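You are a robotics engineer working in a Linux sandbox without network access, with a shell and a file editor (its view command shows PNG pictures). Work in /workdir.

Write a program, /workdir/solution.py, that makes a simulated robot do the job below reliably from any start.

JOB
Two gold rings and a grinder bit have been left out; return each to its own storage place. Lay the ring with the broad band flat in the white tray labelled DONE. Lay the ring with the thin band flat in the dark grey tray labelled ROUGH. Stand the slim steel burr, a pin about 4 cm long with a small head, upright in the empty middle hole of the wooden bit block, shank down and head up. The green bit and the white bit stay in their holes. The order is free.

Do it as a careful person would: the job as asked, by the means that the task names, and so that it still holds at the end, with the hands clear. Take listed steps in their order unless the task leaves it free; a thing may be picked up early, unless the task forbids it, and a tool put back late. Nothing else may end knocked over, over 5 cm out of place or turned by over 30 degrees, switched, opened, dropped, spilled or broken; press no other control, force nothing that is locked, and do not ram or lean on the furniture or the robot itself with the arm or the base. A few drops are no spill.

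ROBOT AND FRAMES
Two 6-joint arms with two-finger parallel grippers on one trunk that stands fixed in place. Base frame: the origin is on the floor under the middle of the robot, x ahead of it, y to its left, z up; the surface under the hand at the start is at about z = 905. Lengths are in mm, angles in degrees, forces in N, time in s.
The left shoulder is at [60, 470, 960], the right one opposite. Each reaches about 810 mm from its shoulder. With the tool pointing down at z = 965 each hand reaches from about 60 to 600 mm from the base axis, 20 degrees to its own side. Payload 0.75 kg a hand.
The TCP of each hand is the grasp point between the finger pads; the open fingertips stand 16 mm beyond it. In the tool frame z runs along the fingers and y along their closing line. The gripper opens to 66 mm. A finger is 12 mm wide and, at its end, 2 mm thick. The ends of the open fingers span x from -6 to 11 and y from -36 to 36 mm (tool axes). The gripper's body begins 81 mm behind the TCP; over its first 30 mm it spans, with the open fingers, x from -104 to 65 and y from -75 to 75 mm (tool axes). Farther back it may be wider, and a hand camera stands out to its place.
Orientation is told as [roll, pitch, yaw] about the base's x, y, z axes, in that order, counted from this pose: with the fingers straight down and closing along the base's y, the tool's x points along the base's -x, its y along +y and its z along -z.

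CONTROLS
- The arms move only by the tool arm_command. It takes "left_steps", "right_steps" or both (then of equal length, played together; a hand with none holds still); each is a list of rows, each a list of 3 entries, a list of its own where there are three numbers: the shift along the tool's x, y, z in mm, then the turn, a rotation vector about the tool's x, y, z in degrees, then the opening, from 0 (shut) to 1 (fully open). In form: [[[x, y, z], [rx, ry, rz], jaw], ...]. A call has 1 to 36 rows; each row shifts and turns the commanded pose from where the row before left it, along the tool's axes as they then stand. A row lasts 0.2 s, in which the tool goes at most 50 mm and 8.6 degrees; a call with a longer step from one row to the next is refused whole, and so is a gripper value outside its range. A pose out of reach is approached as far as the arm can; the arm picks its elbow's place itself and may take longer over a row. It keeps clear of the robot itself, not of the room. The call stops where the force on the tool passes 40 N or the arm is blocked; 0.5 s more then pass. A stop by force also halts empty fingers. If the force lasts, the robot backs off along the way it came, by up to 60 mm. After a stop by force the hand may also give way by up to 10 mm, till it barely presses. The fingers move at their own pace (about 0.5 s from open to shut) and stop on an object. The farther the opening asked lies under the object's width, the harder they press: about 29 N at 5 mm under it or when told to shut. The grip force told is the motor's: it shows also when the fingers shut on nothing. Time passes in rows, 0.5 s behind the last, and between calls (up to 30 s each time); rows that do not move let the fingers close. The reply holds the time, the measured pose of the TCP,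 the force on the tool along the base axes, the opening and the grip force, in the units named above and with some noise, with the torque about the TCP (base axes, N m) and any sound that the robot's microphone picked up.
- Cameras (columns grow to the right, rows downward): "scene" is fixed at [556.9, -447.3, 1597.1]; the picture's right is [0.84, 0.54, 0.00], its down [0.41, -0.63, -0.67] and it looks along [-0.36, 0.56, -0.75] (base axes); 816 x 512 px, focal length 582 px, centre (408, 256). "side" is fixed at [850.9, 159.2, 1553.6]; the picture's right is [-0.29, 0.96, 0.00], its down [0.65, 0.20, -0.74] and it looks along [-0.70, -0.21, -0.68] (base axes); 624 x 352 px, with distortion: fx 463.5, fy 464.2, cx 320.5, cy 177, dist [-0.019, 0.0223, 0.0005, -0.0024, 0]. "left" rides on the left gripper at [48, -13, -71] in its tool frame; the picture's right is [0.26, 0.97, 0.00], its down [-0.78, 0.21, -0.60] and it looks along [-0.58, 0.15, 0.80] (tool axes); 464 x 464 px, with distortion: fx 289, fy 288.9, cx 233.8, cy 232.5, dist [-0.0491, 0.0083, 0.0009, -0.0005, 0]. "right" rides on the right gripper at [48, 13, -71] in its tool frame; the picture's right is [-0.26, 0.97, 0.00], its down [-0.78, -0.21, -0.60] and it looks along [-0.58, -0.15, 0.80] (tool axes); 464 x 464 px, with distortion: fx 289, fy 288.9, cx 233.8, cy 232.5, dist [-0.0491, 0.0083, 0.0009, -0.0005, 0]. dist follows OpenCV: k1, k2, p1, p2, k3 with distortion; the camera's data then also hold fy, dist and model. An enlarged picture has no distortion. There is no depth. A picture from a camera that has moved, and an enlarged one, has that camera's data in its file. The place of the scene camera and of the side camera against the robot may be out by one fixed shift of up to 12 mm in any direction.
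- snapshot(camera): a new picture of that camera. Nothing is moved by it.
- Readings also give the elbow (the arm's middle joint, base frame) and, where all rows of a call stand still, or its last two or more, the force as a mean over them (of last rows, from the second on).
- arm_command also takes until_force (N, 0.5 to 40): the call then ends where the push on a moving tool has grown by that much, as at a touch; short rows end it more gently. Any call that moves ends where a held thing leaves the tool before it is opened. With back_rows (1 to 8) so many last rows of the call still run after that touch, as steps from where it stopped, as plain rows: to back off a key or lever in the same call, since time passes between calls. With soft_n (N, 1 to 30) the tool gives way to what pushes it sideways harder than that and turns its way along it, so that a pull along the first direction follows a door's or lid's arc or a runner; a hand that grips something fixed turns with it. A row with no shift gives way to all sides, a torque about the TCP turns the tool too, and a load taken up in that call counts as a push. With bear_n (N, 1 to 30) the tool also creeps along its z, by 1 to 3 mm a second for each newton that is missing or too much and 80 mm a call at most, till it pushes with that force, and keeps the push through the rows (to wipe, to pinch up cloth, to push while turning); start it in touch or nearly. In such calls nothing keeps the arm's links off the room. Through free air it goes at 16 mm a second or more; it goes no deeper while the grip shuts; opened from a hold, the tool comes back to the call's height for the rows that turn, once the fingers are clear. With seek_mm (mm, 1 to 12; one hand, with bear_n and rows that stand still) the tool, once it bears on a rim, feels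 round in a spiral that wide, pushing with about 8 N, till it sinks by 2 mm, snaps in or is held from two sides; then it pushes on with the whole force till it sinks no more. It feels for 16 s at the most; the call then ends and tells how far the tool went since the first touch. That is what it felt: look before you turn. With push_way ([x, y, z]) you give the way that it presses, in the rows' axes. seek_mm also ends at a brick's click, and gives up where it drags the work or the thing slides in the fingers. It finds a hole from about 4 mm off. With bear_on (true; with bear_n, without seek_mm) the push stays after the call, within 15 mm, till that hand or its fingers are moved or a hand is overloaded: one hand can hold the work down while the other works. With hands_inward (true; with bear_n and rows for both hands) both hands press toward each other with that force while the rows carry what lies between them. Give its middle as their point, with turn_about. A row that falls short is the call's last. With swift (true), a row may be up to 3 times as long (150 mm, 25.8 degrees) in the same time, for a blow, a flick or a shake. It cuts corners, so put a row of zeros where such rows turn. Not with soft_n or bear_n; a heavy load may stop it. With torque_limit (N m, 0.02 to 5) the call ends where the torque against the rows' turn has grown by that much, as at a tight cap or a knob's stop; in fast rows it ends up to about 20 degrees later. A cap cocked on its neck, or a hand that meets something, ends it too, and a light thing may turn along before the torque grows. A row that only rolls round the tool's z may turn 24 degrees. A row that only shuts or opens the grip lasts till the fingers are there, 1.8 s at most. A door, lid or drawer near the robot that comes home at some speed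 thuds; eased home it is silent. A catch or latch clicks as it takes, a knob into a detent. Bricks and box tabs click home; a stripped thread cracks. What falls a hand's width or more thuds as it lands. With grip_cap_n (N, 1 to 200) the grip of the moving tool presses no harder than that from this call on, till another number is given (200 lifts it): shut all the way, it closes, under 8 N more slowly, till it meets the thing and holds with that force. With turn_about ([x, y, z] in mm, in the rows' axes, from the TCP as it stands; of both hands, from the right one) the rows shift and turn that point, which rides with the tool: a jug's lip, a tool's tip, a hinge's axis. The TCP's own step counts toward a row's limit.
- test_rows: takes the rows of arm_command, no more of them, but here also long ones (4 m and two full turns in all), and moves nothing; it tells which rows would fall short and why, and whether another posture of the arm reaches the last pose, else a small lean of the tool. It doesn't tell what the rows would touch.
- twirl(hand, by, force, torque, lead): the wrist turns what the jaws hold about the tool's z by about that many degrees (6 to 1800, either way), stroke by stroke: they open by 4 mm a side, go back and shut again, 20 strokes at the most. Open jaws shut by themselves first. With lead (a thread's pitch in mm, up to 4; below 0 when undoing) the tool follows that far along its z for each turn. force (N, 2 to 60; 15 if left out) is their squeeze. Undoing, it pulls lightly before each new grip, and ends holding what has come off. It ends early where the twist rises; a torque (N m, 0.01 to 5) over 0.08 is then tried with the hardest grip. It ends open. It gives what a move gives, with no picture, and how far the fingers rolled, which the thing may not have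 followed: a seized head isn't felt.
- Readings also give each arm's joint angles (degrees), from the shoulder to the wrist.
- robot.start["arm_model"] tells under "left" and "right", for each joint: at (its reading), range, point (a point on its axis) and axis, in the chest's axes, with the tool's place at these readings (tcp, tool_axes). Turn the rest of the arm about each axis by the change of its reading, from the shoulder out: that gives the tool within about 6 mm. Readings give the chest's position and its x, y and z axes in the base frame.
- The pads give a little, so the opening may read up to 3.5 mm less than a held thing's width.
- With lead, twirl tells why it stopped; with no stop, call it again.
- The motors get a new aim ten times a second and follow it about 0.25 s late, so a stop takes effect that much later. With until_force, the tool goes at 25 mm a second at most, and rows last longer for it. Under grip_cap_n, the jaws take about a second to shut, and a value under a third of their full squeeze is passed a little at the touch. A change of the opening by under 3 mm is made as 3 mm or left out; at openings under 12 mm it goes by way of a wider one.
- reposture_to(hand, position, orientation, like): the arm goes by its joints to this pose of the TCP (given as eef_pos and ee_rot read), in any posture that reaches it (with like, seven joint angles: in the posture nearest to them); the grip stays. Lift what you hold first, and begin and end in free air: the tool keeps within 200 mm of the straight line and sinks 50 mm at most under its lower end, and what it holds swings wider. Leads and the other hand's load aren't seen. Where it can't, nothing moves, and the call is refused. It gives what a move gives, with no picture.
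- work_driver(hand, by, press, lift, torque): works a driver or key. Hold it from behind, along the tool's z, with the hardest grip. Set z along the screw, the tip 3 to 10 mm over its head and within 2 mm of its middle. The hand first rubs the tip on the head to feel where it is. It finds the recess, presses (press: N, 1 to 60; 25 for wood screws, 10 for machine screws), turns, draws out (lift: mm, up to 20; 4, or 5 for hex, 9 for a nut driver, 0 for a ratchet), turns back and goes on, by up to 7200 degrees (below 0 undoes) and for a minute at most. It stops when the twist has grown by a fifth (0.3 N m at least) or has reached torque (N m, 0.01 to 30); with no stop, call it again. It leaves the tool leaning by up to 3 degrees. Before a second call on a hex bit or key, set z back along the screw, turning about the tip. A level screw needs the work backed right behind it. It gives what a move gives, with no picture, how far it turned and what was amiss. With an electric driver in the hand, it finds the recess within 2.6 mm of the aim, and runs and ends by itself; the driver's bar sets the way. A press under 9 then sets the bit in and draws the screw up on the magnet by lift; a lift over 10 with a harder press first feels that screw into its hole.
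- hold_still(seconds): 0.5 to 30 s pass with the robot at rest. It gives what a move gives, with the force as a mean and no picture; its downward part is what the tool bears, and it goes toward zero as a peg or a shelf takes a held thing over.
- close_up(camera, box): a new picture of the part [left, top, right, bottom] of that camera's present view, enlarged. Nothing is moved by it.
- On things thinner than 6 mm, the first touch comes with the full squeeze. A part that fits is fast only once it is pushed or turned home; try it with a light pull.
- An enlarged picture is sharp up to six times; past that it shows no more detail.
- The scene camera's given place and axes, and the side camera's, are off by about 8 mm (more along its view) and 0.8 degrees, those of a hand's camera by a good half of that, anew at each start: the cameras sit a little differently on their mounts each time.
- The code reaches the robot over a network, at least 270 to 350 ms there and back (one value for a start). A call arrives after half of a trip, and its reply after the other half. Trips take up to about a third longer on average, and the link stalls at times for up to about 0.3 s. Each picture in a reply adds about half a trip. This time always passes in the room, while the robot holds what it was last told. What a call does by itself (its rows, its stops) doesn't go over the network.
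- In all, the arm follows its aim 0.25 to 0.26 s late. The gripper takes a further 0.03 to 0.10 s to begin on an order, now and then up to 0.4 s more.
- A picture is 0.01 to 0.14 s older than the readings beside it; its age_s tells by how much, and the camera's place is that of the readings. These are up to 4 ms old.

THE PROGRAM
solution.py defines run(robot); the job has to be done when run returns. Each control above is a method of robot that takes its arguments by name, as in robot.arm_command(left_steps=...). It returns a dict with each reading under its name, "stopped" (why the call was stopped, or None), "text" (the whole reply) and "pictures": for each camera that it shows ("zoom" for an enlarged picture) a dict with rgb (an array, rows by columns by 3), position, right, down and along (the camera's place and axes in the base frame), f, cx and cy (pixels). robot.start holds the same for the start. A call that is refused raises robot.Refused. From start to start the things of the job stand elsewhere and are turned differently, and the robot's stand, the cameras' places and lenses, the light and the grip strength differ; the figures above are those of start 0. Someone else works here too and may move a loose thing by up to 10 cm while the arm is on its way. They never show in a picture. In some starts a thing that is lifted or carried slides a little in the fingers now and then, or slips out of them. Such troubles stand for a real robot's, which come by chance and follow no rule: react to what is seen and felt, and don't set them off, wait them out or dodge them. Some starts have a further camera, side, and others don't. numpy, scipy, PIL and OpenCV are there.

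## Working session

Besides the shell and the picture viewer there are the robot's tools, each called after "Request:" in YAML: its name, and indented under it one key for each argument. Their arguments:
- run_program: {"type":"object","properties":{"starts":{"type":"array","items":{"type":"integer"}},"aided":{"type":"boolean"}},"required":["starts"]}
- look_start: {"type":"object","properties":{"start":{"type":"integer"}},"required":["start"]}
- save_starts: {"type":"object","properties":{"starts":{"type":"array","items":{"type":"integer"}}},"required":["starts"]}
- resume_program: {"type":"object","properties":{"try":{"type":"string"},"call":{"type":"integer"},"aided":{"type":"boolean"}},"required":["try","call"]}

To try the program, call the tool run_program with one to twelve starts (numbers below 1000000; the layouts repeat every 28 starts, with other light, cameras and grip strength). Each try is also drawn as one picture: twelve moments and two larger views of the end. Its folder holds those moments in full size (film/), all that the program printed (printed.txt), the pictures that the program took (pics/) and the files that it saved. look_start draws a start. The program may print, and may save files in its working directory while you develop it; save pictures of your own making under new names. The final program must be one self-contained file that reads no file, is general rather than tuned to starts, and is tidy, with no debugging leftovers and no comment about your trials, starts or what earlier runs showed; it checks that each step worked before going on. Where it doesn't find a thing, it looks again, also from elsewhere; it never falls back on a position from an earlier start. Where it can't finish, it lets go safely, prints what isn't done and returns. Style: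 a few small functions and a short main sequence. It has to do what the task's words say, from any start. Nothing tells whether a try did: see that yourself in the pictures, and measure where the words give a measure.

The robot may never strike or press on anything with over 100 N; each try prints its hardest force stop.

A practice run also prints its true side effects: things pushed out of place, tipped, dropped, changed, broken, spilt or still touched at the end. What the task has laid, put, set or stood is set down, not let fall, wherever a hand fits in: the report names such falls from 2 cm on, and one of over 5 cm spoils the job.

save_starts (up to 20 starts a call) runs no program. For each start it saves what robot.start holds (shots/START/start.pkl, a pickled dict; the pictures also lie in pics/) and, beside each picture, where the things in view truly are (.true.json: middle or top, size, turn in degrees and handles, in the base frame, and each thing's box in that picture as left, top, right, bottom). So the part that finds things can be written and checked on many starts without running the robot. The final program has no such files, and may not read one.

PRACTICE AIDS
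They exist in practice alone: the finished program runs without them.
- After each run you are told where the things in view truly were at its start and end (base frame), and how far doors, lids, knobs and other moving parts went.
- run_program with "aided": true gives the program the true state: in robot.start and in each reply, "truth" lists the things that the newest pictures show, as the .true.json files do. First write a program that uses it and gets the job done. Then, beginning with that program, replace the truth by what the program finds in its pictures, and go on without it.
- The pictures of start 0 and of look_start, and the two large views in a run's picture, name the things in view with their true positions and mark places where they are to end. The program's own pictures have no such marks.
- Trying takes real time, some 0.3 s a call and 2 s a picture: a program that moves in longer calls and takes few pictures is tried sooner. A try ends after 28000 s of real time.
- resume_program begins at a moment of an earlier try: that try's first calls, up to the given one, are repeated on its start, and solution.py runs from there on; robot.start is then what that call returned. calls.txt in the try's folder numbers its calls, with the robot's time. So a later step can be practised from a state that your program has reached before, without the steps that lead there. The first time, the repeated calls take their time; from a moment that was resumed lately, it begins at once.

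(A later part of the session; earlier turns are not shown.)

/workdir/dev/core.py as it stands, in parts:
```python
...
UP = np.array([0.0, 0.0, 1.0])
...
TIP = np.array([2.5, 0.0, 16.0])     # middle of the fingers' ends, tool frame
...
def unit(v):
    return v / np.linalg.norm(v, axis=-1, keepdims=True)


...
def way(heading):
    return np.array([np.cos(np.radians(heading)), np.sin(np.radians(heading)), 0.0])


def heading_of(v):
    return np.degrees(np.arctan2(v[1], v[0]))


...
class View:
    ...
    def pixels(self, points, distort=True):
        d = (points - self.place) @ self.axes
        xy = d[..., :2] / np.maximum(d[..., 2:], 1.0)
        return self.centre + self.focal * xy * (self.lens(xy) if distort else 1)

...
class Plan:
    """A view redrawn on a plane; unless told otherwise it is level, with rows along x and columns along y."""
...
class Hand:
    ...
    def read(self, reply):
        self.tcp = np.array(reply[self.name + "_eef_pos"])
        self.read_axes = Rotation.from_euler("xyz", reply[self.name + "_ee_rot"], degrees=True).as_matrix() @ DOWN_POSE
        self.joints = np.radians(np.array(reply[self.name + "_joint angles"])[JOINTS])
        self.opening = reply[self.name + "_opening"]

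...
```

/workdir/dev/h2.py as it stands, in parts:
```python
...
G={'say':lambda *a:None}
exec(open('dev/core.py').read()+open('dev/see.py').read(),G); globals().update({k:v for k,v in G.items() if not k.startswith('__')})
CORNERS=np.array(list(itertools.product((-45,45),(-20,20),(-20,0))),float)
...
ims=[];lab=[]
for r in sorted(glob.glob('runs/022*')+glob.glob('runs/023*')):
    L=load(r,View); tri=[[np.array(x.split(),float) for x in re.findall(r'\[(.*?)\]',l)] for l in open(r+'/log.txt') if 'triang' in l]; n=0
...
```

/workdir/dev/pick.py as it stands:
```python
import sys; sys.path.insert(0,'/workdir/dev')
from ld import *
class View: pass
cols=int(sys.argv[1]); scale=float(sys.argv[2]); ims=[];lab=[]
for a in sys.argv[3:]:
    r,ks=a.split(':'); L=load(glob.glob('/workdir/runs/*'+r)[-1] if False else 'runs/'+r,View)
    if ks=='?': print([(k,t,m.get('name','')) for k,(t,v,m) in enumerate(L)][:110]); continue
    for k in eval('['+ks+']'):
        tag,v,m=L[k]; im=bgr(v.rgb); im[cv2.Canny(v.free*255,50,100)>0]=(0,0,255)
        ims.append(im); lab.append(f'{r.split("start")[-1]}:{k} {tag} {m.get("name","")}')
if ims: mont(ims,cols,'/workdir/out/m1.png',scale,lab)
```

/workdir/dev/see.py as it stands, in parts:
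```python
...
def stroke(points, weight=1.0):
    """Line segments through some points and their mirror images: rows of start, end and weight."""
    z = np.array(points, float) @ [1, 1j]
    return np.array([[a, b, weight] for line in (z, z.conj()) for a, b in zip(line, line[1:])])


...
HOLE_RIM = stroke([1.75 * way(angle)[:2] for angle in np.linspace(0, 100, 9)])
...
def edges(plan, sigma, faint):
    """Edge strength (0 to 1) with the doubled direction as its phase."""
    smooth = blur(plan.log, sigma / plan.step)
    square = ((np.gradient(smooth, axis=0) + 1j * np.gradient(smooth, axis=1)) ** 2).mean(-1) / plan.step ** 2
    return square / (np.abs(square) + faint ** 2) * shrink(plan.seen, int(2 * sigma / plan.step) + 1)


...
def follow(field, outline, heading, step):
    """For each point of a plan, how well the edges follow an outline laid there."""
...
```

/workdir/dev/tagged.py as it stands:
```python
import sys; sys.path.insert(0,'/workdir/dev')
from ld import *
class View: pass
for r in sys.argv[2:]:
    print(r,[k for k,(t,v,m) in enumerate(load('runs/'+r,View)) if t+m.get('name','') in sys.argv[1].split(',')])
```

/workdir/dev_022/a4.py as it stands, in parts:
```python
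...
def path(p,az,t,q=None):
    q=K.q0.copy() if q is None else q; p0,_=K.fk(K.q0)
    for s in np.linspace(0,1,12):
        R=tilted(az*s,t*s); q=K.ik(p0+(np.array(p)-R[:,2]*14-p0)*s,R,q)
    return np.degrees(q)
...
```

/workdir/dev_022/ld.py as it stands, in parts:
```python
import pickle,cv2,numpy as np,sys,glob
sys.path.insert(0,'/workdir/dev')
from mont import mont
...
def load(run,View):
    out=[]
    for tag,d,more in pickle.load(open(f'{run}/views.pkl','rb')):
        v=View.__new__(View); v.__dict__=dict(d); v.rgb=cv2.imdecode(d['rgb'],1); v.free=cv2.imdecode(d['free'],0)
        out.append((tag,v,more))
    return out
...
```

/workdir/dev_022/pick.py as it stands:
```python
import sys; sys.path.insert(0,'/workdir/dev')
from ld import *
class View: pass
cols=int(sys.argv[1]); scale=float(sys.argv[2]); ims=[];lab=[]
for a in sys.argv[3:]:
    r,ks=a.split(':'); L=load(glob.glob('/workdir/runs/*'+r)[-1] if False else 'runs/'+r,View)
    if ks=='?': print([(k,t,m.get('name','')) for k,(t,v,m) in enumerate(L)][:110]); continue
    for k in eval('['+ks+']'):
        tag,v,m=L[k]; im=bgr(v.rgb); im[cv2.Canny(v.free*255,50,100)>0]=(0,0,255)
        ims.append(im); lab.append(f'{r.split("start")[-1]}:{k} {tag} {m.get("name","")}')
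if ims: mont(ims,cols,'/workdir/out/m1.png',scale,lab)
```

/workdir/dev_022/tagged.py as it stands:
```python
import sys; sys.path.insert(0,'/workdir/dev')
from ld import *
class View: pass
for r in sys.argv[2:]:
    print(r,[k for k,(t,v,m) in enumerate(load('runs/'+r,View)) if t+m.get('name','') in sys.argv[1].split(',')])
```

```bash
cd /workdir; cat > dev/pk.py <<'E'
import sys,re,numpy as np
for r in sys.argv[1:]:
    print('==',r); cur=[]
    for l in open(r+'/log.txt'):
        l=l.strip()
        if l.startswith('aim'): v=re.findall(r'-?\d+\.?\d*',l); cur.append('%.1f,%.1f@%.0f'%tuple(map(float,v[:3])))
        elif l.startswith('touch'): t=l[6:]
        elif l.startswith('peck'): print('  ',len(cur),cur[-1],re.sub(r'\s+',' ',t),re.sub(r'\s+',' ',l[5:])); cur=[]
        elif l.startswith('prior'): pr=l
        elif l.startswith('sized'): print(re.sub(r'\s+',' ',pr+' '+l+t))
        elif l.startswith(('TROUBLE','IN','in ','STOP','heading')): print(l[:120], len(cur) or ''); cur=[]
E
python3 dev/pk.py runs/024*; grep GIVEN runs/024_start555555/log.txt | awk 'NR%4==1' | head -20
```

```text
== runs/024_start41
heading 51.55831718444824 ahead 27.19272202839082 block 141.55831718444824 
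prior [ 370.75 -290.6 921.88] sized [ 384.07 -278.26 911.32] touch [ 379.63 -275.74 915.32][6. 4. 3.8 3.8 3.8 4. ]
TROUBLE the block's empty hole is not in sight ([396.0, -291.0, 948.0], 3) 1
heading 51.355750322341905 ahead 27.169943322068224 block 141.35575032234192 
prior [ 370.6 -290.47 922.11] sized [ 383.23 -278.81 911.9 ] touch [ 377.8 -276.32 915.07][6.7 3.9 3.6 3.1 3. 3.1 3.2]
   10 1.0,-0.9@6 [ 5.6 3.4 2.7 2. 0.2 -2.1 -3. -4.3 -5.5] 0.0 [-0.72 -0.39 -5.87] 0.16 ([396.0, -288.0, 938.0], 2)
IN 
   10 -0.8,-0.1@3 [5.2 2.1 1.1 0.8 0.9] 0.0 [ 1.3 -0.7 1.33] 0.89 ([398.0, -287.0, 945.0], 2)
   4 -0.3,-0.2@5 [ 4.6 1. 0.1 -0.2 -2.6 -3. -5.8] 0.0 [-1.16 -0.42 -6.17] 0.29 ([395.0, -289.0, 938.0], 2)
IN 
   4 0.3,0.1@5 [ 4.6 2.3 2.8 -0.2 -0.1 -3. -5.6] 0.0 [-0.39 -0.26 -6.02] 0.29 ([393.0, -290.0, 938.0], 2)
IN 
   4 0.4,-0.1@5 [4.6 2.2 0.6 0.2 0.2] 0.0 [ 0.65 -0.53 -0.22] 0.89 ([393.0, -290.0, 944.0], 2)
   5 0.4,0.0@6 [ 5.6 2.4 0.6 -0.3 -2.4 -1.8 -4.7 -5.2] 0.0 [-1.48 0.36 -5.35] 0.21 ([392.0, -290.0, 939.0], 3)
IN 
== runs/024_start42
TROUBLE the white tray was taken for the grey tray ([339.0, -100.0, 908.0], 87) 
heading 78.51309561729434 ahead 37.83499700498751 block 348.5130956172943 
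prior [ 368.4 -238.95 928.03] sized [ 367.4 -241.43 929.4 ] touch [ 359.74 -241.01 929.89][6. 4.4 3.6 0.8 0.4 0.5]
   10 0.3,1.1@5 [ 5.2 3.6 1.8 0.6 -0.8 -1.9 -4.1 -5.4] 0.0 [-0.48 1.04 -5.23] 0.14 ([362.0, -241.0, 939.0], 2)
IN 
   4 -0.0,-0.1@6 [ 6. 3.6 2.4 -0.1 -0.2 -1.9 -3.9 -4.9 -5.3] 0.0 [-0.41 0.82 -5.24] 0.19 ([361.0, -241.0, 939.0], 2)
IN 
   4 0.1,0.0@4 [ 3.7 2.8 0.3 0.8 -1.7 -4.7 -4.4 -5.9] 0.0 [ 0.09 0.61 -5.59] 0.25 ([360.0, -241.0, 938.0], 2)
IN 
   10 -1.7,4.8@5 [ 5.6 4.6 3.3 0.7 -0.2 -0.1 -0.4] 0.0 [ 0.67 -0.47 -0.17] 0.87 ([365.0, -240.0, 944.0], 2)
   8 -0.3,0.2@5 [ 5. 3.8 2.6 0.1 -0.6 -3.6 -5.5] 0.0 [-1.15 0.17 -5.17] 0.2 ([360.0, -242.0, 939.0], 3)
IN 
== runs/024_start45
heading 59.950501441955524 ahead 38.4819207495038 block 329.95050144195557 
prior [ 404.62 -183.72 916.08] sized [ 400.21 -190.32 920.34] touch [ 395.66 -188.35 920.21][ 6.2 3.7 2.6 1.8 0.4 -0.3 -0.1]
   6 -0.1,-0.3@6 [ 5.9 3.1 1.3 -0.5 0. -0.4] 0.0 [ 0.37 -0.58 -0.3 ] 0.93 ([410.0, -198.0, 944.0], 5)
   4 -0.2,-0.0@6 [ 6. 2.9 1.6 0.3 -0.6 -0.4] 0.0 [-0.11 -0.75 -0.45] 0.92 ([409.0, -198.0, 944.0], 5)
   10 -1.7,3.5@4 [ 3.4 2. 0. -0.4 -0.5] 0.6 [ 0.08 -0.75 -0.48] 0.9 ([413.0, -198.0, 944.0], 5)
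   6 -0.1,-0.2@5 [4.7 0. 0.8 1.5] -0.6 [-0.52 -0.16 1.67] 1.08 ([408.0, -198.0, 946.0], 5)
   2 -0.2,-0.1@5 [ 4.6 2.2 0.1 -1. -0.9 -0.7] 0.0 [ 0.11 -0.74 -0.27] 0.93 ([408.0, -199.0, 945.0], 5)
   10 -0.7,-0.3@5 [ 5.4 3.3 0.1 0.3 -1.1 -1. -4.7 -4.7 -7.4] 1.2 [-0.61 -0.03 -7.91] 0.2 ([407.0, -199.0, 937.0], 4)
IN 
   10 0.3,0.5@4 [7.5 2.5 3.5 2.1] 0.0 [ 0.12 -0.52 2.25] 1.03 ([406.0, -201.0, 947.0], 5)
   3 -0.3,-0.1@5 [ 5.4 2.2 1.7 1.3 -1.9 -2.1 -1.2] 0.0 [ 0.14 -0.8 -1.44] 0.85 ([404.0, -203.0, 945.0], 5)
   10 -1.0,0.3@4 [ 4.6 1.1 0.3 0. -0.7 -0.4] 0.6 [ 0.45 -0.39 -0.63] 0.95 ([405.0, -202.0, 945.0], 5)
   10 -1.2,0.2@4 [ 4.5 1.2 0.8 -1.1 -0.9 -1. ] -0.6 [-0.83 -1.02 -1.16] 0.91 ([405.0, -203.0, 944.0], 5)
TROUBLE the block's empty hole is not in sight ([405.0, -201.0, 948.0], 5) 2
heading 59.47029447555537 ahead 38.391384010445286 block 329.4702944755554 
prior [ 401.36 -187.27 916.23] sized [ 397.39 -193.06 920.06] touch [ 392.54 -191.12 920.31][5.6 3.5 3. 0.5 0. 0.3]
   9 0.2,-0.2@5 [ 5.3 2.3 2.4 0.7 -0. -0.4 -0.5] 0.0 [ 1.31 -0.49 -0.55] 0.95 ([407.0, -199.0, 944.0], 5)
   10 -0.5,0.0@4 [ 3.7 2.3 1.2 -0.5 -1.8 -3.3 -4.1 -6.7] 0.0 [-2.56 0.54 -6.81] 0.29 ([406.0, -199.0, 937.0], 3)
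IN 
   2 -0.3,-0.2@8 [ 8.5 6. 6.3 4.7 2.7 0.2 0.6 -2. -3.7 -5.1] 0.0 [-0.73 -0.3 -5.32] 0.29 ([406.0, -199.0, 939.0], 3)
IN 
   10 -2.7,0.1@7 [ 2.4 -0.2 -0.8 -3.5 -2.9 -5.7] 0.0 [-1.48 0.74 -5.46] 0.27 ([405.0, -200.0, 938.0], 3)
IN 
   10 -2.4,0.3@4 [ 2.6 0.3 0.5 -0.2] 0.0 [-1.74 -0.38 -0.13] 0.96 ([404.0, -202.0, 944.0], 4)
   10 -2.4,0.5@3 [ 1.3 -0. 0.2 0.4] 0.0 [-0.43 -0.24 0.15] 0.95 ([404.0, -201.0, 944.0], 4)
TROUBLE the block's empty hole is not in sight ([411.0, -201.0, 949.0], 5) 2
== runs/024_start555555
heading 123.64030718803407 ahead 40.482480270536215 block 213.64030718803406 
prior [ 311.15 -251.33 923.08] sized [ 311.54 -252.12 923.56] touch [ 304.29 -254.36 923.54][ 4.9 5.4 2.7 1.7 1. 0.3 0.3 -0.1]
   10 0.8,0.2@6 [ 5.1 3.5 2.5 0.2 -1.3 -3.4 -4.8 -6. ] 0.0 [ 1.43 0.8 -5.52] 0.4 ([314.0, -253.0, 939.0], 2)
IN 
   10 -0.7,-0.1@6 [ 5.5 4.6 2.8 1.3 1.2 -0.4 -0.6 -0.9] 0.0 [ 1.66 0.45 -0.51] 0.71 ([313.0, -253.0, 944.0], 2)
   8 0.3,0.1@6 [ 5.6 3.3 1.3 -1. -1.2 -3.2 -5.5] 0.0 [ 0.82 1.02 -5.37] 0.45 ([313.0, -253.0, 939.0], 1)
IN 
   4 0.1,-0.2@5 [ 5.2 2.2 0.4 -0. -1.5 -3.8 -3.9 -5.7] 0.0 [-0.06 0.44 -5.47] 0.43 ([314.0, -253.0, 939.0], 1)
IN 
   3 -0.1,-0.0@6 [ 5.6 5.7 3. 1.7 -0.9 -2.6 -3.7 -4.9 -6.8] 0.0 [ 0.04 -0.17 -6.64] 0.45 ([315.0, -253.0, 938.0], 2)
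IN 
== runs/024_start70013
heading 55.659049272537246 ahead 26.969461443316202 block 140.65904927253723 
prior [ 371.26 -292.1 920.85] sized [ 382.21 -280.3 910.76] touch [ 377.61 -277.41 912.65][6.1 4.1 2.4 1.8 1.6 1.9]
TROUBLE the block's empty hole is not in sight ([389.0, -291.0, 951.0], 3) 
heading 50.12954339385033 ahead 27.029524264229565 block 140.12954339385033 
prior [ 373.27 -288.99 921.51] sized [ 384.59 -278.67 912.05] touch [ 379.11 -276.3 914.53][5.8 2.6 2.7 2.6 2.8 2.5]
TROUBLE the block's empty hole is not in sight ([390.0, -290.0, 952.0], 1) 
      GIVEN [ 49.25  12.93 -70.9 ] [-0.05  0.04  0.05]
      GIVEN [ 49.05  13.61 -70.78] [ 0.01 -0.12  0.06]
      GIVEN [ 49.15  13.58 -70.83] [-0.   -0.12 -0.01]
      GIVEN [ 48.81  12.69 -69.91] [-0.09  0.02 -0.11]
      GIVEN [ 48.62  13.27 -70.65] [ 0.01 -0.05 -0.01]
      GIVEN [ 48.01  13.74 -70.12] [ 0.15 -0.15 -0.11]
      GIVEN [ 47.43  13.85 -70.19] [ 0.21 -0.15 -0.06]
      GIVEN [ 47.7   13.8  -70.28] [ 0.24 -0.15 -0.08]
      GIVEN [ 47.27  13.76 -70.38] [ 0.24 -0.15 -0.03]
      GIVEN [ 47.02  13.42 -70.37] [ 0.12 -0.08 -0.1 ]
      GIVEN [ 47.49  13.57 -70.19] [ 0.23 -0.12 -0.11]
      GIVEN [ 47.74  13.45 -70.24] [ 0.21 -0.15 -0.09]
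      GIVEN [ 47.65  13.52 -70.38] [ 0.27 -0.1  -0.05]
      GIVEN [ 47.38  13.56 -70.38] [ 0.27 -0.08 -0.07]
      GIVEN [ 47.56  13.49 -70.22] [ 0.19 -0.12 -0.05]
```

```bash
cd /workdir; python3 dev/tagged.py size,pin 024_start70013 024_start41 024_start45; grep -E "hole|aim|peck" runs/024_start45/log.txt | sed -n 4,75p | awk '/hole/{h=$0} /aim/{print h, $0} /peck/{print}' | tr -s ' ' | cut -c1-100
```

```text
024_start70013 [29, 30, 42, 43]
024_start41 [29, 30, 43, 44]
024_start45 [28, 29, 125, 126]
 hole [ 398.18 -191.92 920.41] 0.51 aim [1.98 3.51] 10.7
 hole [ 397.41 -193.17 920.41] 0.45 aim [ 0.66 -0.47] 4.2
 hole [ 397.53 -193.33 920.41] 0.62 aim [ 0.43 -0.69] 9.1
 hole [ 397.47 -193.39 920.41] 0.54 aim [-0.17 -1.14] 6.2
 hole [ 397.8 -193.44 920.41] 0.56 aim [-0.7 -0.79] 5.6
 hole [ 397.43 -193.25 920.41] 0.58 aim [-0.15 -0.31] 5.9
 peck 0.0 [ 0.37 -0.58 -0.3 ] 0.93 ([410.0, -198.0, 944.0], 5)
 hole [ 397.62 -193.2 920.26] 0.59 aim [-0.43 -0.43] 5.9
 hole [ 397.55 -193.26 920.26] 0.56 aim [-0.35 -0.31] 5.5
 hole [ 397.49 -193.02 920.26] 0.55 aim [-0.09 -0.61] 6.3
 hole [ 397.59 -192.6 920.26] 0.59 aim [-0.24 -0.02] 6.0
 peck 0.0 [-0.11 -0.75 -0.45] 0.92 ([409.0, -198.0, 944.0], 5)
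 hole [ 398.23 -192.44 920.04] 0.56 aim [-1.72 -0.31] 6.1
 hole [ 402.6 -191.5 920.04] 0.54 aim [-2.96 3.93] 5.0
 hole [ 398.68 -191.81 920.04] 0.56 aim [ 1.89 -3.14] 4.4
 hole [ 398.06 -192.5 920.04] 0.5 aim [-0.73 0.17] 4.8
 hole [ 397.91 -191.79 920.04] 0.47 aim [-1.55 -0.23] 4.2
 hole [ 398.23 -192.42 920.04] 0.48 aim [-0.39 -0.23] 4.5
 hole [ 402.6 -192.68 920.04] 0.46 aim [-2.4 3.77] 4.6
 hole [ 398.49 -192.27 920.04] 0.61 aim [ 0.6 -4.34] 3.8
 hole [ 398.25 -191.96 920.04] 0.52 aim [-1.79 -0.81] 3.2
 hole [ 401.72 -192.57 920.04] 0.46 aim [-1.66 3.47] 4.1
 peck 0.6 [ 0.08 -0.75 -0.48] 0.9 ([413.0, -198.0, 944.0], 5)
 hole [ 397.34 -192.15 919.79] 0.62 aim [ 3.6 -4.63] 7.0
 hole [ 396.99 -192.44 919.79] 0.6 aim [ 0.94 -0.73] 6.5
 hole [ 397.26 -192.31 919.79] 0.55 aim [-0.79 -0.01] 5.1
 hole [ 397.62 -191.99 919.79] 0.53 aim [-1.67 0.27] 4.6
 hole [ 397.22 -192.64 919.79] 0.48 aim [ 0.18 -0.4 ] 5.0
 hole [ 397.27 -192.62 919.79] 0.49 aim [-0.14 -0.25] 4.7
 peck -0.6 [-0.52 -0.16 1.67] 1.08 ([408.0, -198.0, 946.0], 5)
 hole [ 396.2 -193.82 920.63] 0.57 aim [ 0.37 -0.23] 4.9
 hole [ 396.14 -193.63 920.63] 0.56 aim [-0.17 -0.13] 4.6
 peck 0.0 [ 0.11 -0.74 -0.27] 0.93 ([408.0, -199.0, 945.0], 5)
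 hole [ 395.86 -193.92 920.5 ] 0.57 aim [-1.31 -1.04] 5.4
 hole [ 395.88 -194.08 920.5 ] 0.53 aim [-0.87 -0.41] 4.4
 hole [ 395.91 -194.07 920.5 ] 0.56 aim [-0.53 0.13] 4.4
 hole [ 395.92 -193.96 920.5 ] 0.55 aim [-0.72 0.04] 4.5
 hole [ 396.04 -194.05 920.5 ] 0.53 aim [-0.89 0.12] 4.4
```

```bash
cd /workdir; python3 dev/pick.py 5 0.65 024_start70013:28,29,31,32,44 024_start41:29,31,32,33,45 024_start45:30,32,44,45,50
```

```text
(no output)
```

View /workdir/out/m1.png

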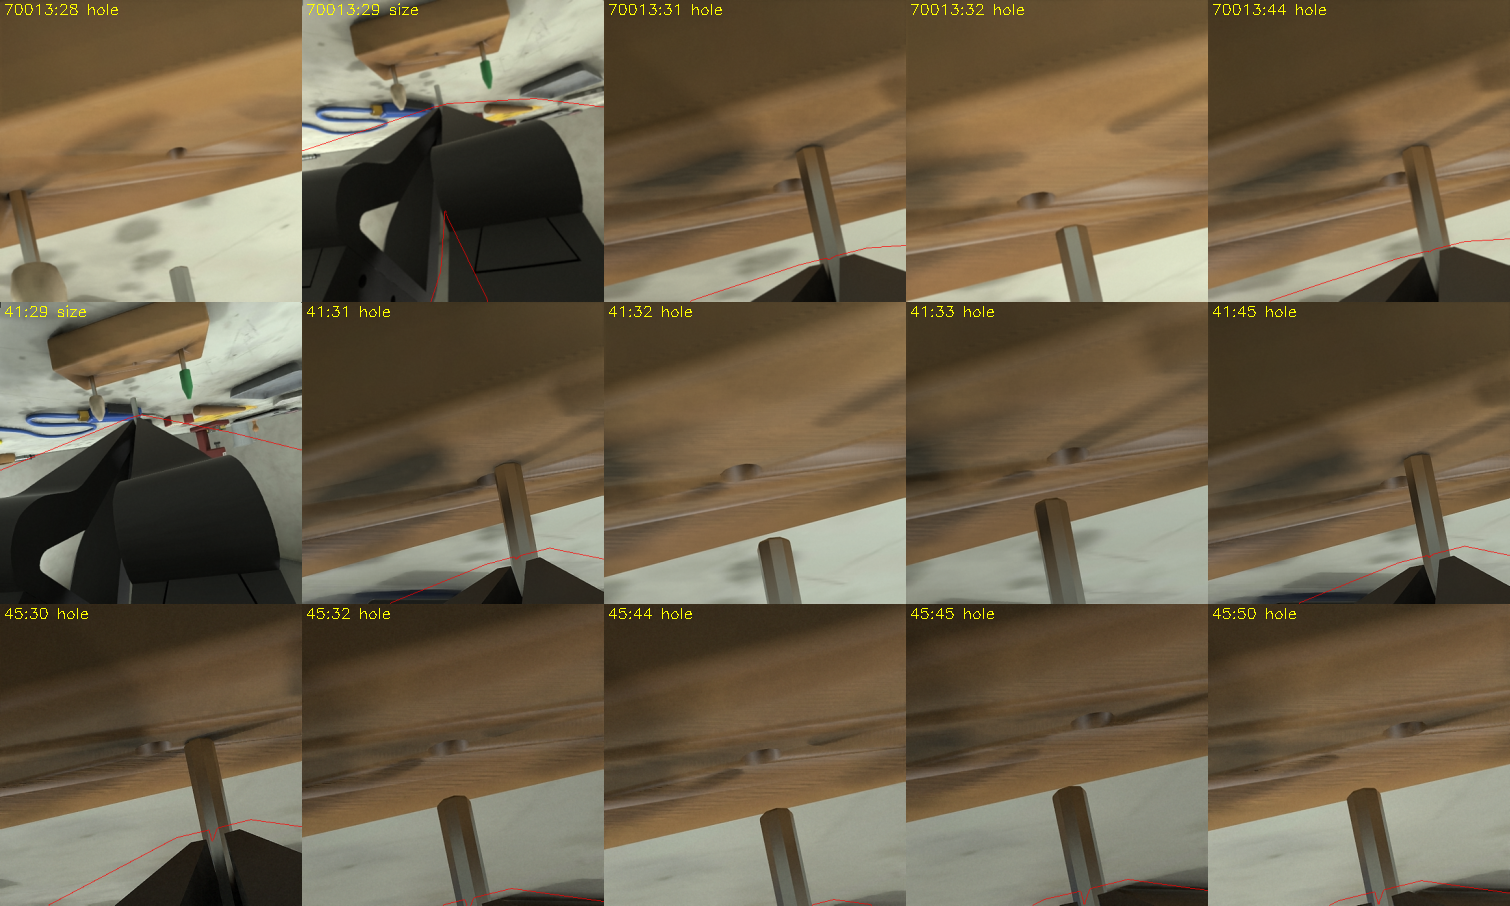

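```bash
cd /workdir; cat > dev/h3.py <<'E'
import sys; sys.path.insert(0,'/workdir/dev')
from ld import *
G={'say':lambda *a:None}
exec(open('dev/core.py').read()+open('dev/see.py').read(),G); globals().update({k:v for k,v in G.items() if not k.startswith('__')})
def hide(v,end,shank):
    c=np.array([TIP+end+s*shank+[x,y,0] for s in (1.5,-20) for x in (-2.5,2.5) for y in (-2.5,2.5)])
    v.free=v.free.copy(); cv2.fillConvexPoly(v.free,cv2.convexHull(np.int32(v.pixels(v.tcp+c@v.tool.T))),0)
def A(v,P):
    plan=Plan(v,P,15,0.1); return plan,follow(edges(plan,0.15,0.2),HOLE_RIM,heading_of(v.place-P),0.1)
def mk(sig,faint,arc=100,neg=0,squash=None):
    def B(v,P):
        ray=unit(P-v.place); side=unit(np.cross(UP,ray)); fwd=np.cross(side,UP); k=-ray[2]
        q=k**(squash if squash is not None else 1)
        plan=Plan(v,P,(15*q+1,15),0.07,np.array([-fwd/q,side]))
        T=[stroke([(1.75*q*np.cos(a),1.75*np.sin(a)) for a in np.radians(np.linspace(0,arc,9))])]
        if neg: T.append(stroke([(1.75*q*0.8,2.3),(1.75*q*0.8,4)],-neg))
        return plan,follow(edges(plan,sig,faint),np.vstack(T),0,0.07)
    return B
V={'A':A,'B.1/.3':mk(0.1,0.3),'B.1/.5':mk(0.1,0.5),'Bneg':mk(0.1,0.3,neg=0.5),'half.1/.3':mk(0.1,0.3,squash=0.5),'half.1/.2':mk(0.1,0.2,squash=0.5),'half.12/.15':mk(0.12,0.15,squash=0.5),'half180':mk(0.1,0.2,180,squash=0.5),'half140':mk(0.1,0.2,140,squash=0.5)}
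R={k:[] for k in V}; ims=[];lab=[]
for r in sorted(glob.glob('runs/022*')+glob.glob('runs/024*')):
    log=open(r+'/log.txt').read(); ends=[np.array(x.split(),float) for x in re.findall(r'  end \[(.*?)\]',log)]
    H=[(k,v,m) for k,(t,v,m) in enumerate(load(r,View)) if t=='hole']
    seq=re.findall(r'  (end|hole) \[(.*?)\] ([\d.]+)',log); E=[];e=None
    for kind_,p,s in seq:
        if kind_=='end': e=np.array(p.split(),float)
        else: E.append((e,np.array(p.split(),float),float(s)))
    step=max(1,len(H)//(24 if r.endswith('45') else 6))
    for (k,v,m),(e,p,s) in list(zip(H,E))[::step]:
        if s<0.42 or (k>0 and abs((p-m['P'])@unit(np.cross(UP,p-v.place)))>2 and r.endswith('024_start45')): continue
        hide(v,e,unit(np.array([0.74,0,0.67])))
        for n,f in V.items():
            plan,S=f(v,p); d=plan.points-p; ray=unit(p-v.place); dd=np.linalg.norm(d-(d@ray)[...,None]*ray,axis=-1); ok=np.linalg.norm(d,axis=-1)<12
            R[n].append((S[dd<0.8].max(),S[(dd>1.5)&ok].max(),r.endswith('t45')))
for n,a in R.items():
    a=np.array(a); mg=a[:,0]-a[:,1]; h=a[:,2]>0
    print(n,len(a),'true',np.percentile(a[:,0],[0,10,50]),'false',np.percentile(a[:,1],[50,90,100]),'margin',np.percentile(mg,[0,5,20,50]),'45:',np.percentile(mg[h],[0,20,50]))
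E
time python3 dev/h3.py
```

```text
A 94 true [0.  0.1 0.7] false [0.32 0.43 0.58] margin [-0.34 -0.29  0.08  0.39] 45: [-0.34 -0.03  0.21]
B.1/.3 94 true [0.   0.18 0.71] false [0.56 0.64 0.72] margin [-0.61 -0.55 -0.06  0.2 ] 45: [-0.61 -0.15 -0.01]
B.1/.5 94 true [0.   0.09 0.63] false [0.47 0.58 0.63] margin [-0.51 -0.47 -0.07  0.18] 45: [-0.51 -0.16 -0.04]
Bneg 94 true [-0.01  0.13  0.67] false [0.47 0.55 0.69] margin [-0.57 -0.5  -0.1   0.23] 45: [-0.57 -0.24  0.  ]
half.1/.3 94 true [0.   0.12 0.68] false [0.4  0.49 0.6 ] margin [-0.45 -0.41  0.05  0.31] 45: [-0.45 -0.07  0.16]
half.1/.2 94 true [0.   0.18 0.75] false [0.47 0.56 0.68] margin [-0.5  -0.46  0.04  0.32] 45: [-0.5  -0.09  0.18]
half.12/.15 94 true [0.   0.19 0.78] false [0.5  0.59 0.71] margin [-0.53 -0.48  0.03  0.31] 45: [-0.52 -0.11  0.16]
half180 94 true [0.   0.1  0.49] false [0.42 0.51 0.64] margin [-0.45 -0.41 -0.18  0.06] 45: [-0.43 -0.2  -0.04]
half140 94 true [0.   0.13 0.57] false [0.36 0.46 0.61] margin [-0.44 -0.35 -0.02  0.23] 45: [-0.44 -0.07  0.11]
real	0m43.867s
user	0m43.723s
sys	0m0.923s
```

```bash
cd /workdir; python3 - <<'E'
s=open('dev/h3.py').read()
i=s.index("V={'A'"); j=s.index('R={k')
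s=s[:i]+'''def C(sig,faint,w,arc=100,r=1.75):
    T=np.vstack([stroke([r*way(a)[:2] for a in np.linspace(0,arc,9)])]+[stroke([(1.2,y),(-0.5,y)],w) for y in (0.3,0.9)])
    def f(v,P):
        plan=Plan(v,P,15,0.1); return plan,follow(edges(plan,sig,faint),T,heading_of(v.place-P),0.1)
    return f
V={'A':A,'w.3':C(.15,.2,.3),'w.6':C(.15,.2,.6),'w.3f.12':C(.15,.12,.3),'w0f.12':C(.15,.12,0.001),'w.3s.22':C(.22,.12,.3),'w0s.22':C(.22,.12,0.001),'w.3arc120':C(.15,.15,.3,120),'r1.65':C(.15,.15,.3,100,1.65),'r1.85':C(.15,.15,.3,100,1.85)}
'''+s[j:]
s=s.replace("        for n,f in V.items():","        plan,S=A(v,p)\n        if S[145:156,145:156].max()<0.3: ims.append(bgr(v.rgb)); cv2.circle(ims[-1],tuple(np.int32(v.pixels(p))),6,(0,255,0),2); lab.append(r[5:]+':%d'%k); continue\n        for n,f in V.items():")
s+="\nmont(ims,6,'out/m1.png',0.5,lab)\n"
open('dev/h3.py','w').write(s)
E
time python3 dev/h3.py
```

```text
A 82 true [0.31 0.52 0.74] false [0.32 0.45 0.58] margin [-0.14  0.04  0.21  0.46] 45: [0.03 0.14 0.21]
w.3 82 true [0.25 0.53 0.68] false [0.24 0.32 0.59] margin [-0.27  0.12  0.31  0.42] 45: [0.09 0.27 0.33]
w.6 82 true [0.22 0.53 0.62] false [0.23 0.29 0.61] margin [-0.36  0.13  0.32  0.38] 45: [0.12 0.31 0.34]
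w.3f.12 82 true [0.28 0.61 0.72] false [0.29 0.36 0.69] margin [-0.33  0.11  0.35  0.42] 45: [0.08 0.32 0.37]
w0f.12 82 true [0.35 0.59 0.82] false [0.39 0.52 0.69] margin [-0.19  0.04  0.22  0.46] 45: [0.01 0.17 0.25]
w.3s.22 82 true [0.21 0.5  0.7 ] false [0.27 0.37 0.64] margin [-0.33  0.06  0.29  0.43] 45: [-0.01  0.24  0.31]
w0s.22 82 true [0.23 0.5  0.8 ] false [0.38 0.52 0.65] margin [-0.18 -0.05  0.14  0.44] 45: [-0.12  0.05  0.14]
w.3arc120 82 true [0.24 0.52 0.65] false [0.24 0.33 0.62] margin [-0.32  0.09  0.28  0.43] 45: [0.08 0.26 0.33]
r1.65 82 true [0.29 0.58 0.7 ] false [0.27 0.36 0.63] margin [-0.26  0.13  0.3   0.39] 45: [0.09 0.28 0.34]
r1.85 82 true [0.26 0.56 0.7 ] false [0.26 0.35 0.65] margin [-0.33  0.11  0.34  0.44] 45: [0.1  0.3  0.36]
real	0m37.562s
user	0m37.337s
sys	0m0.392s
```

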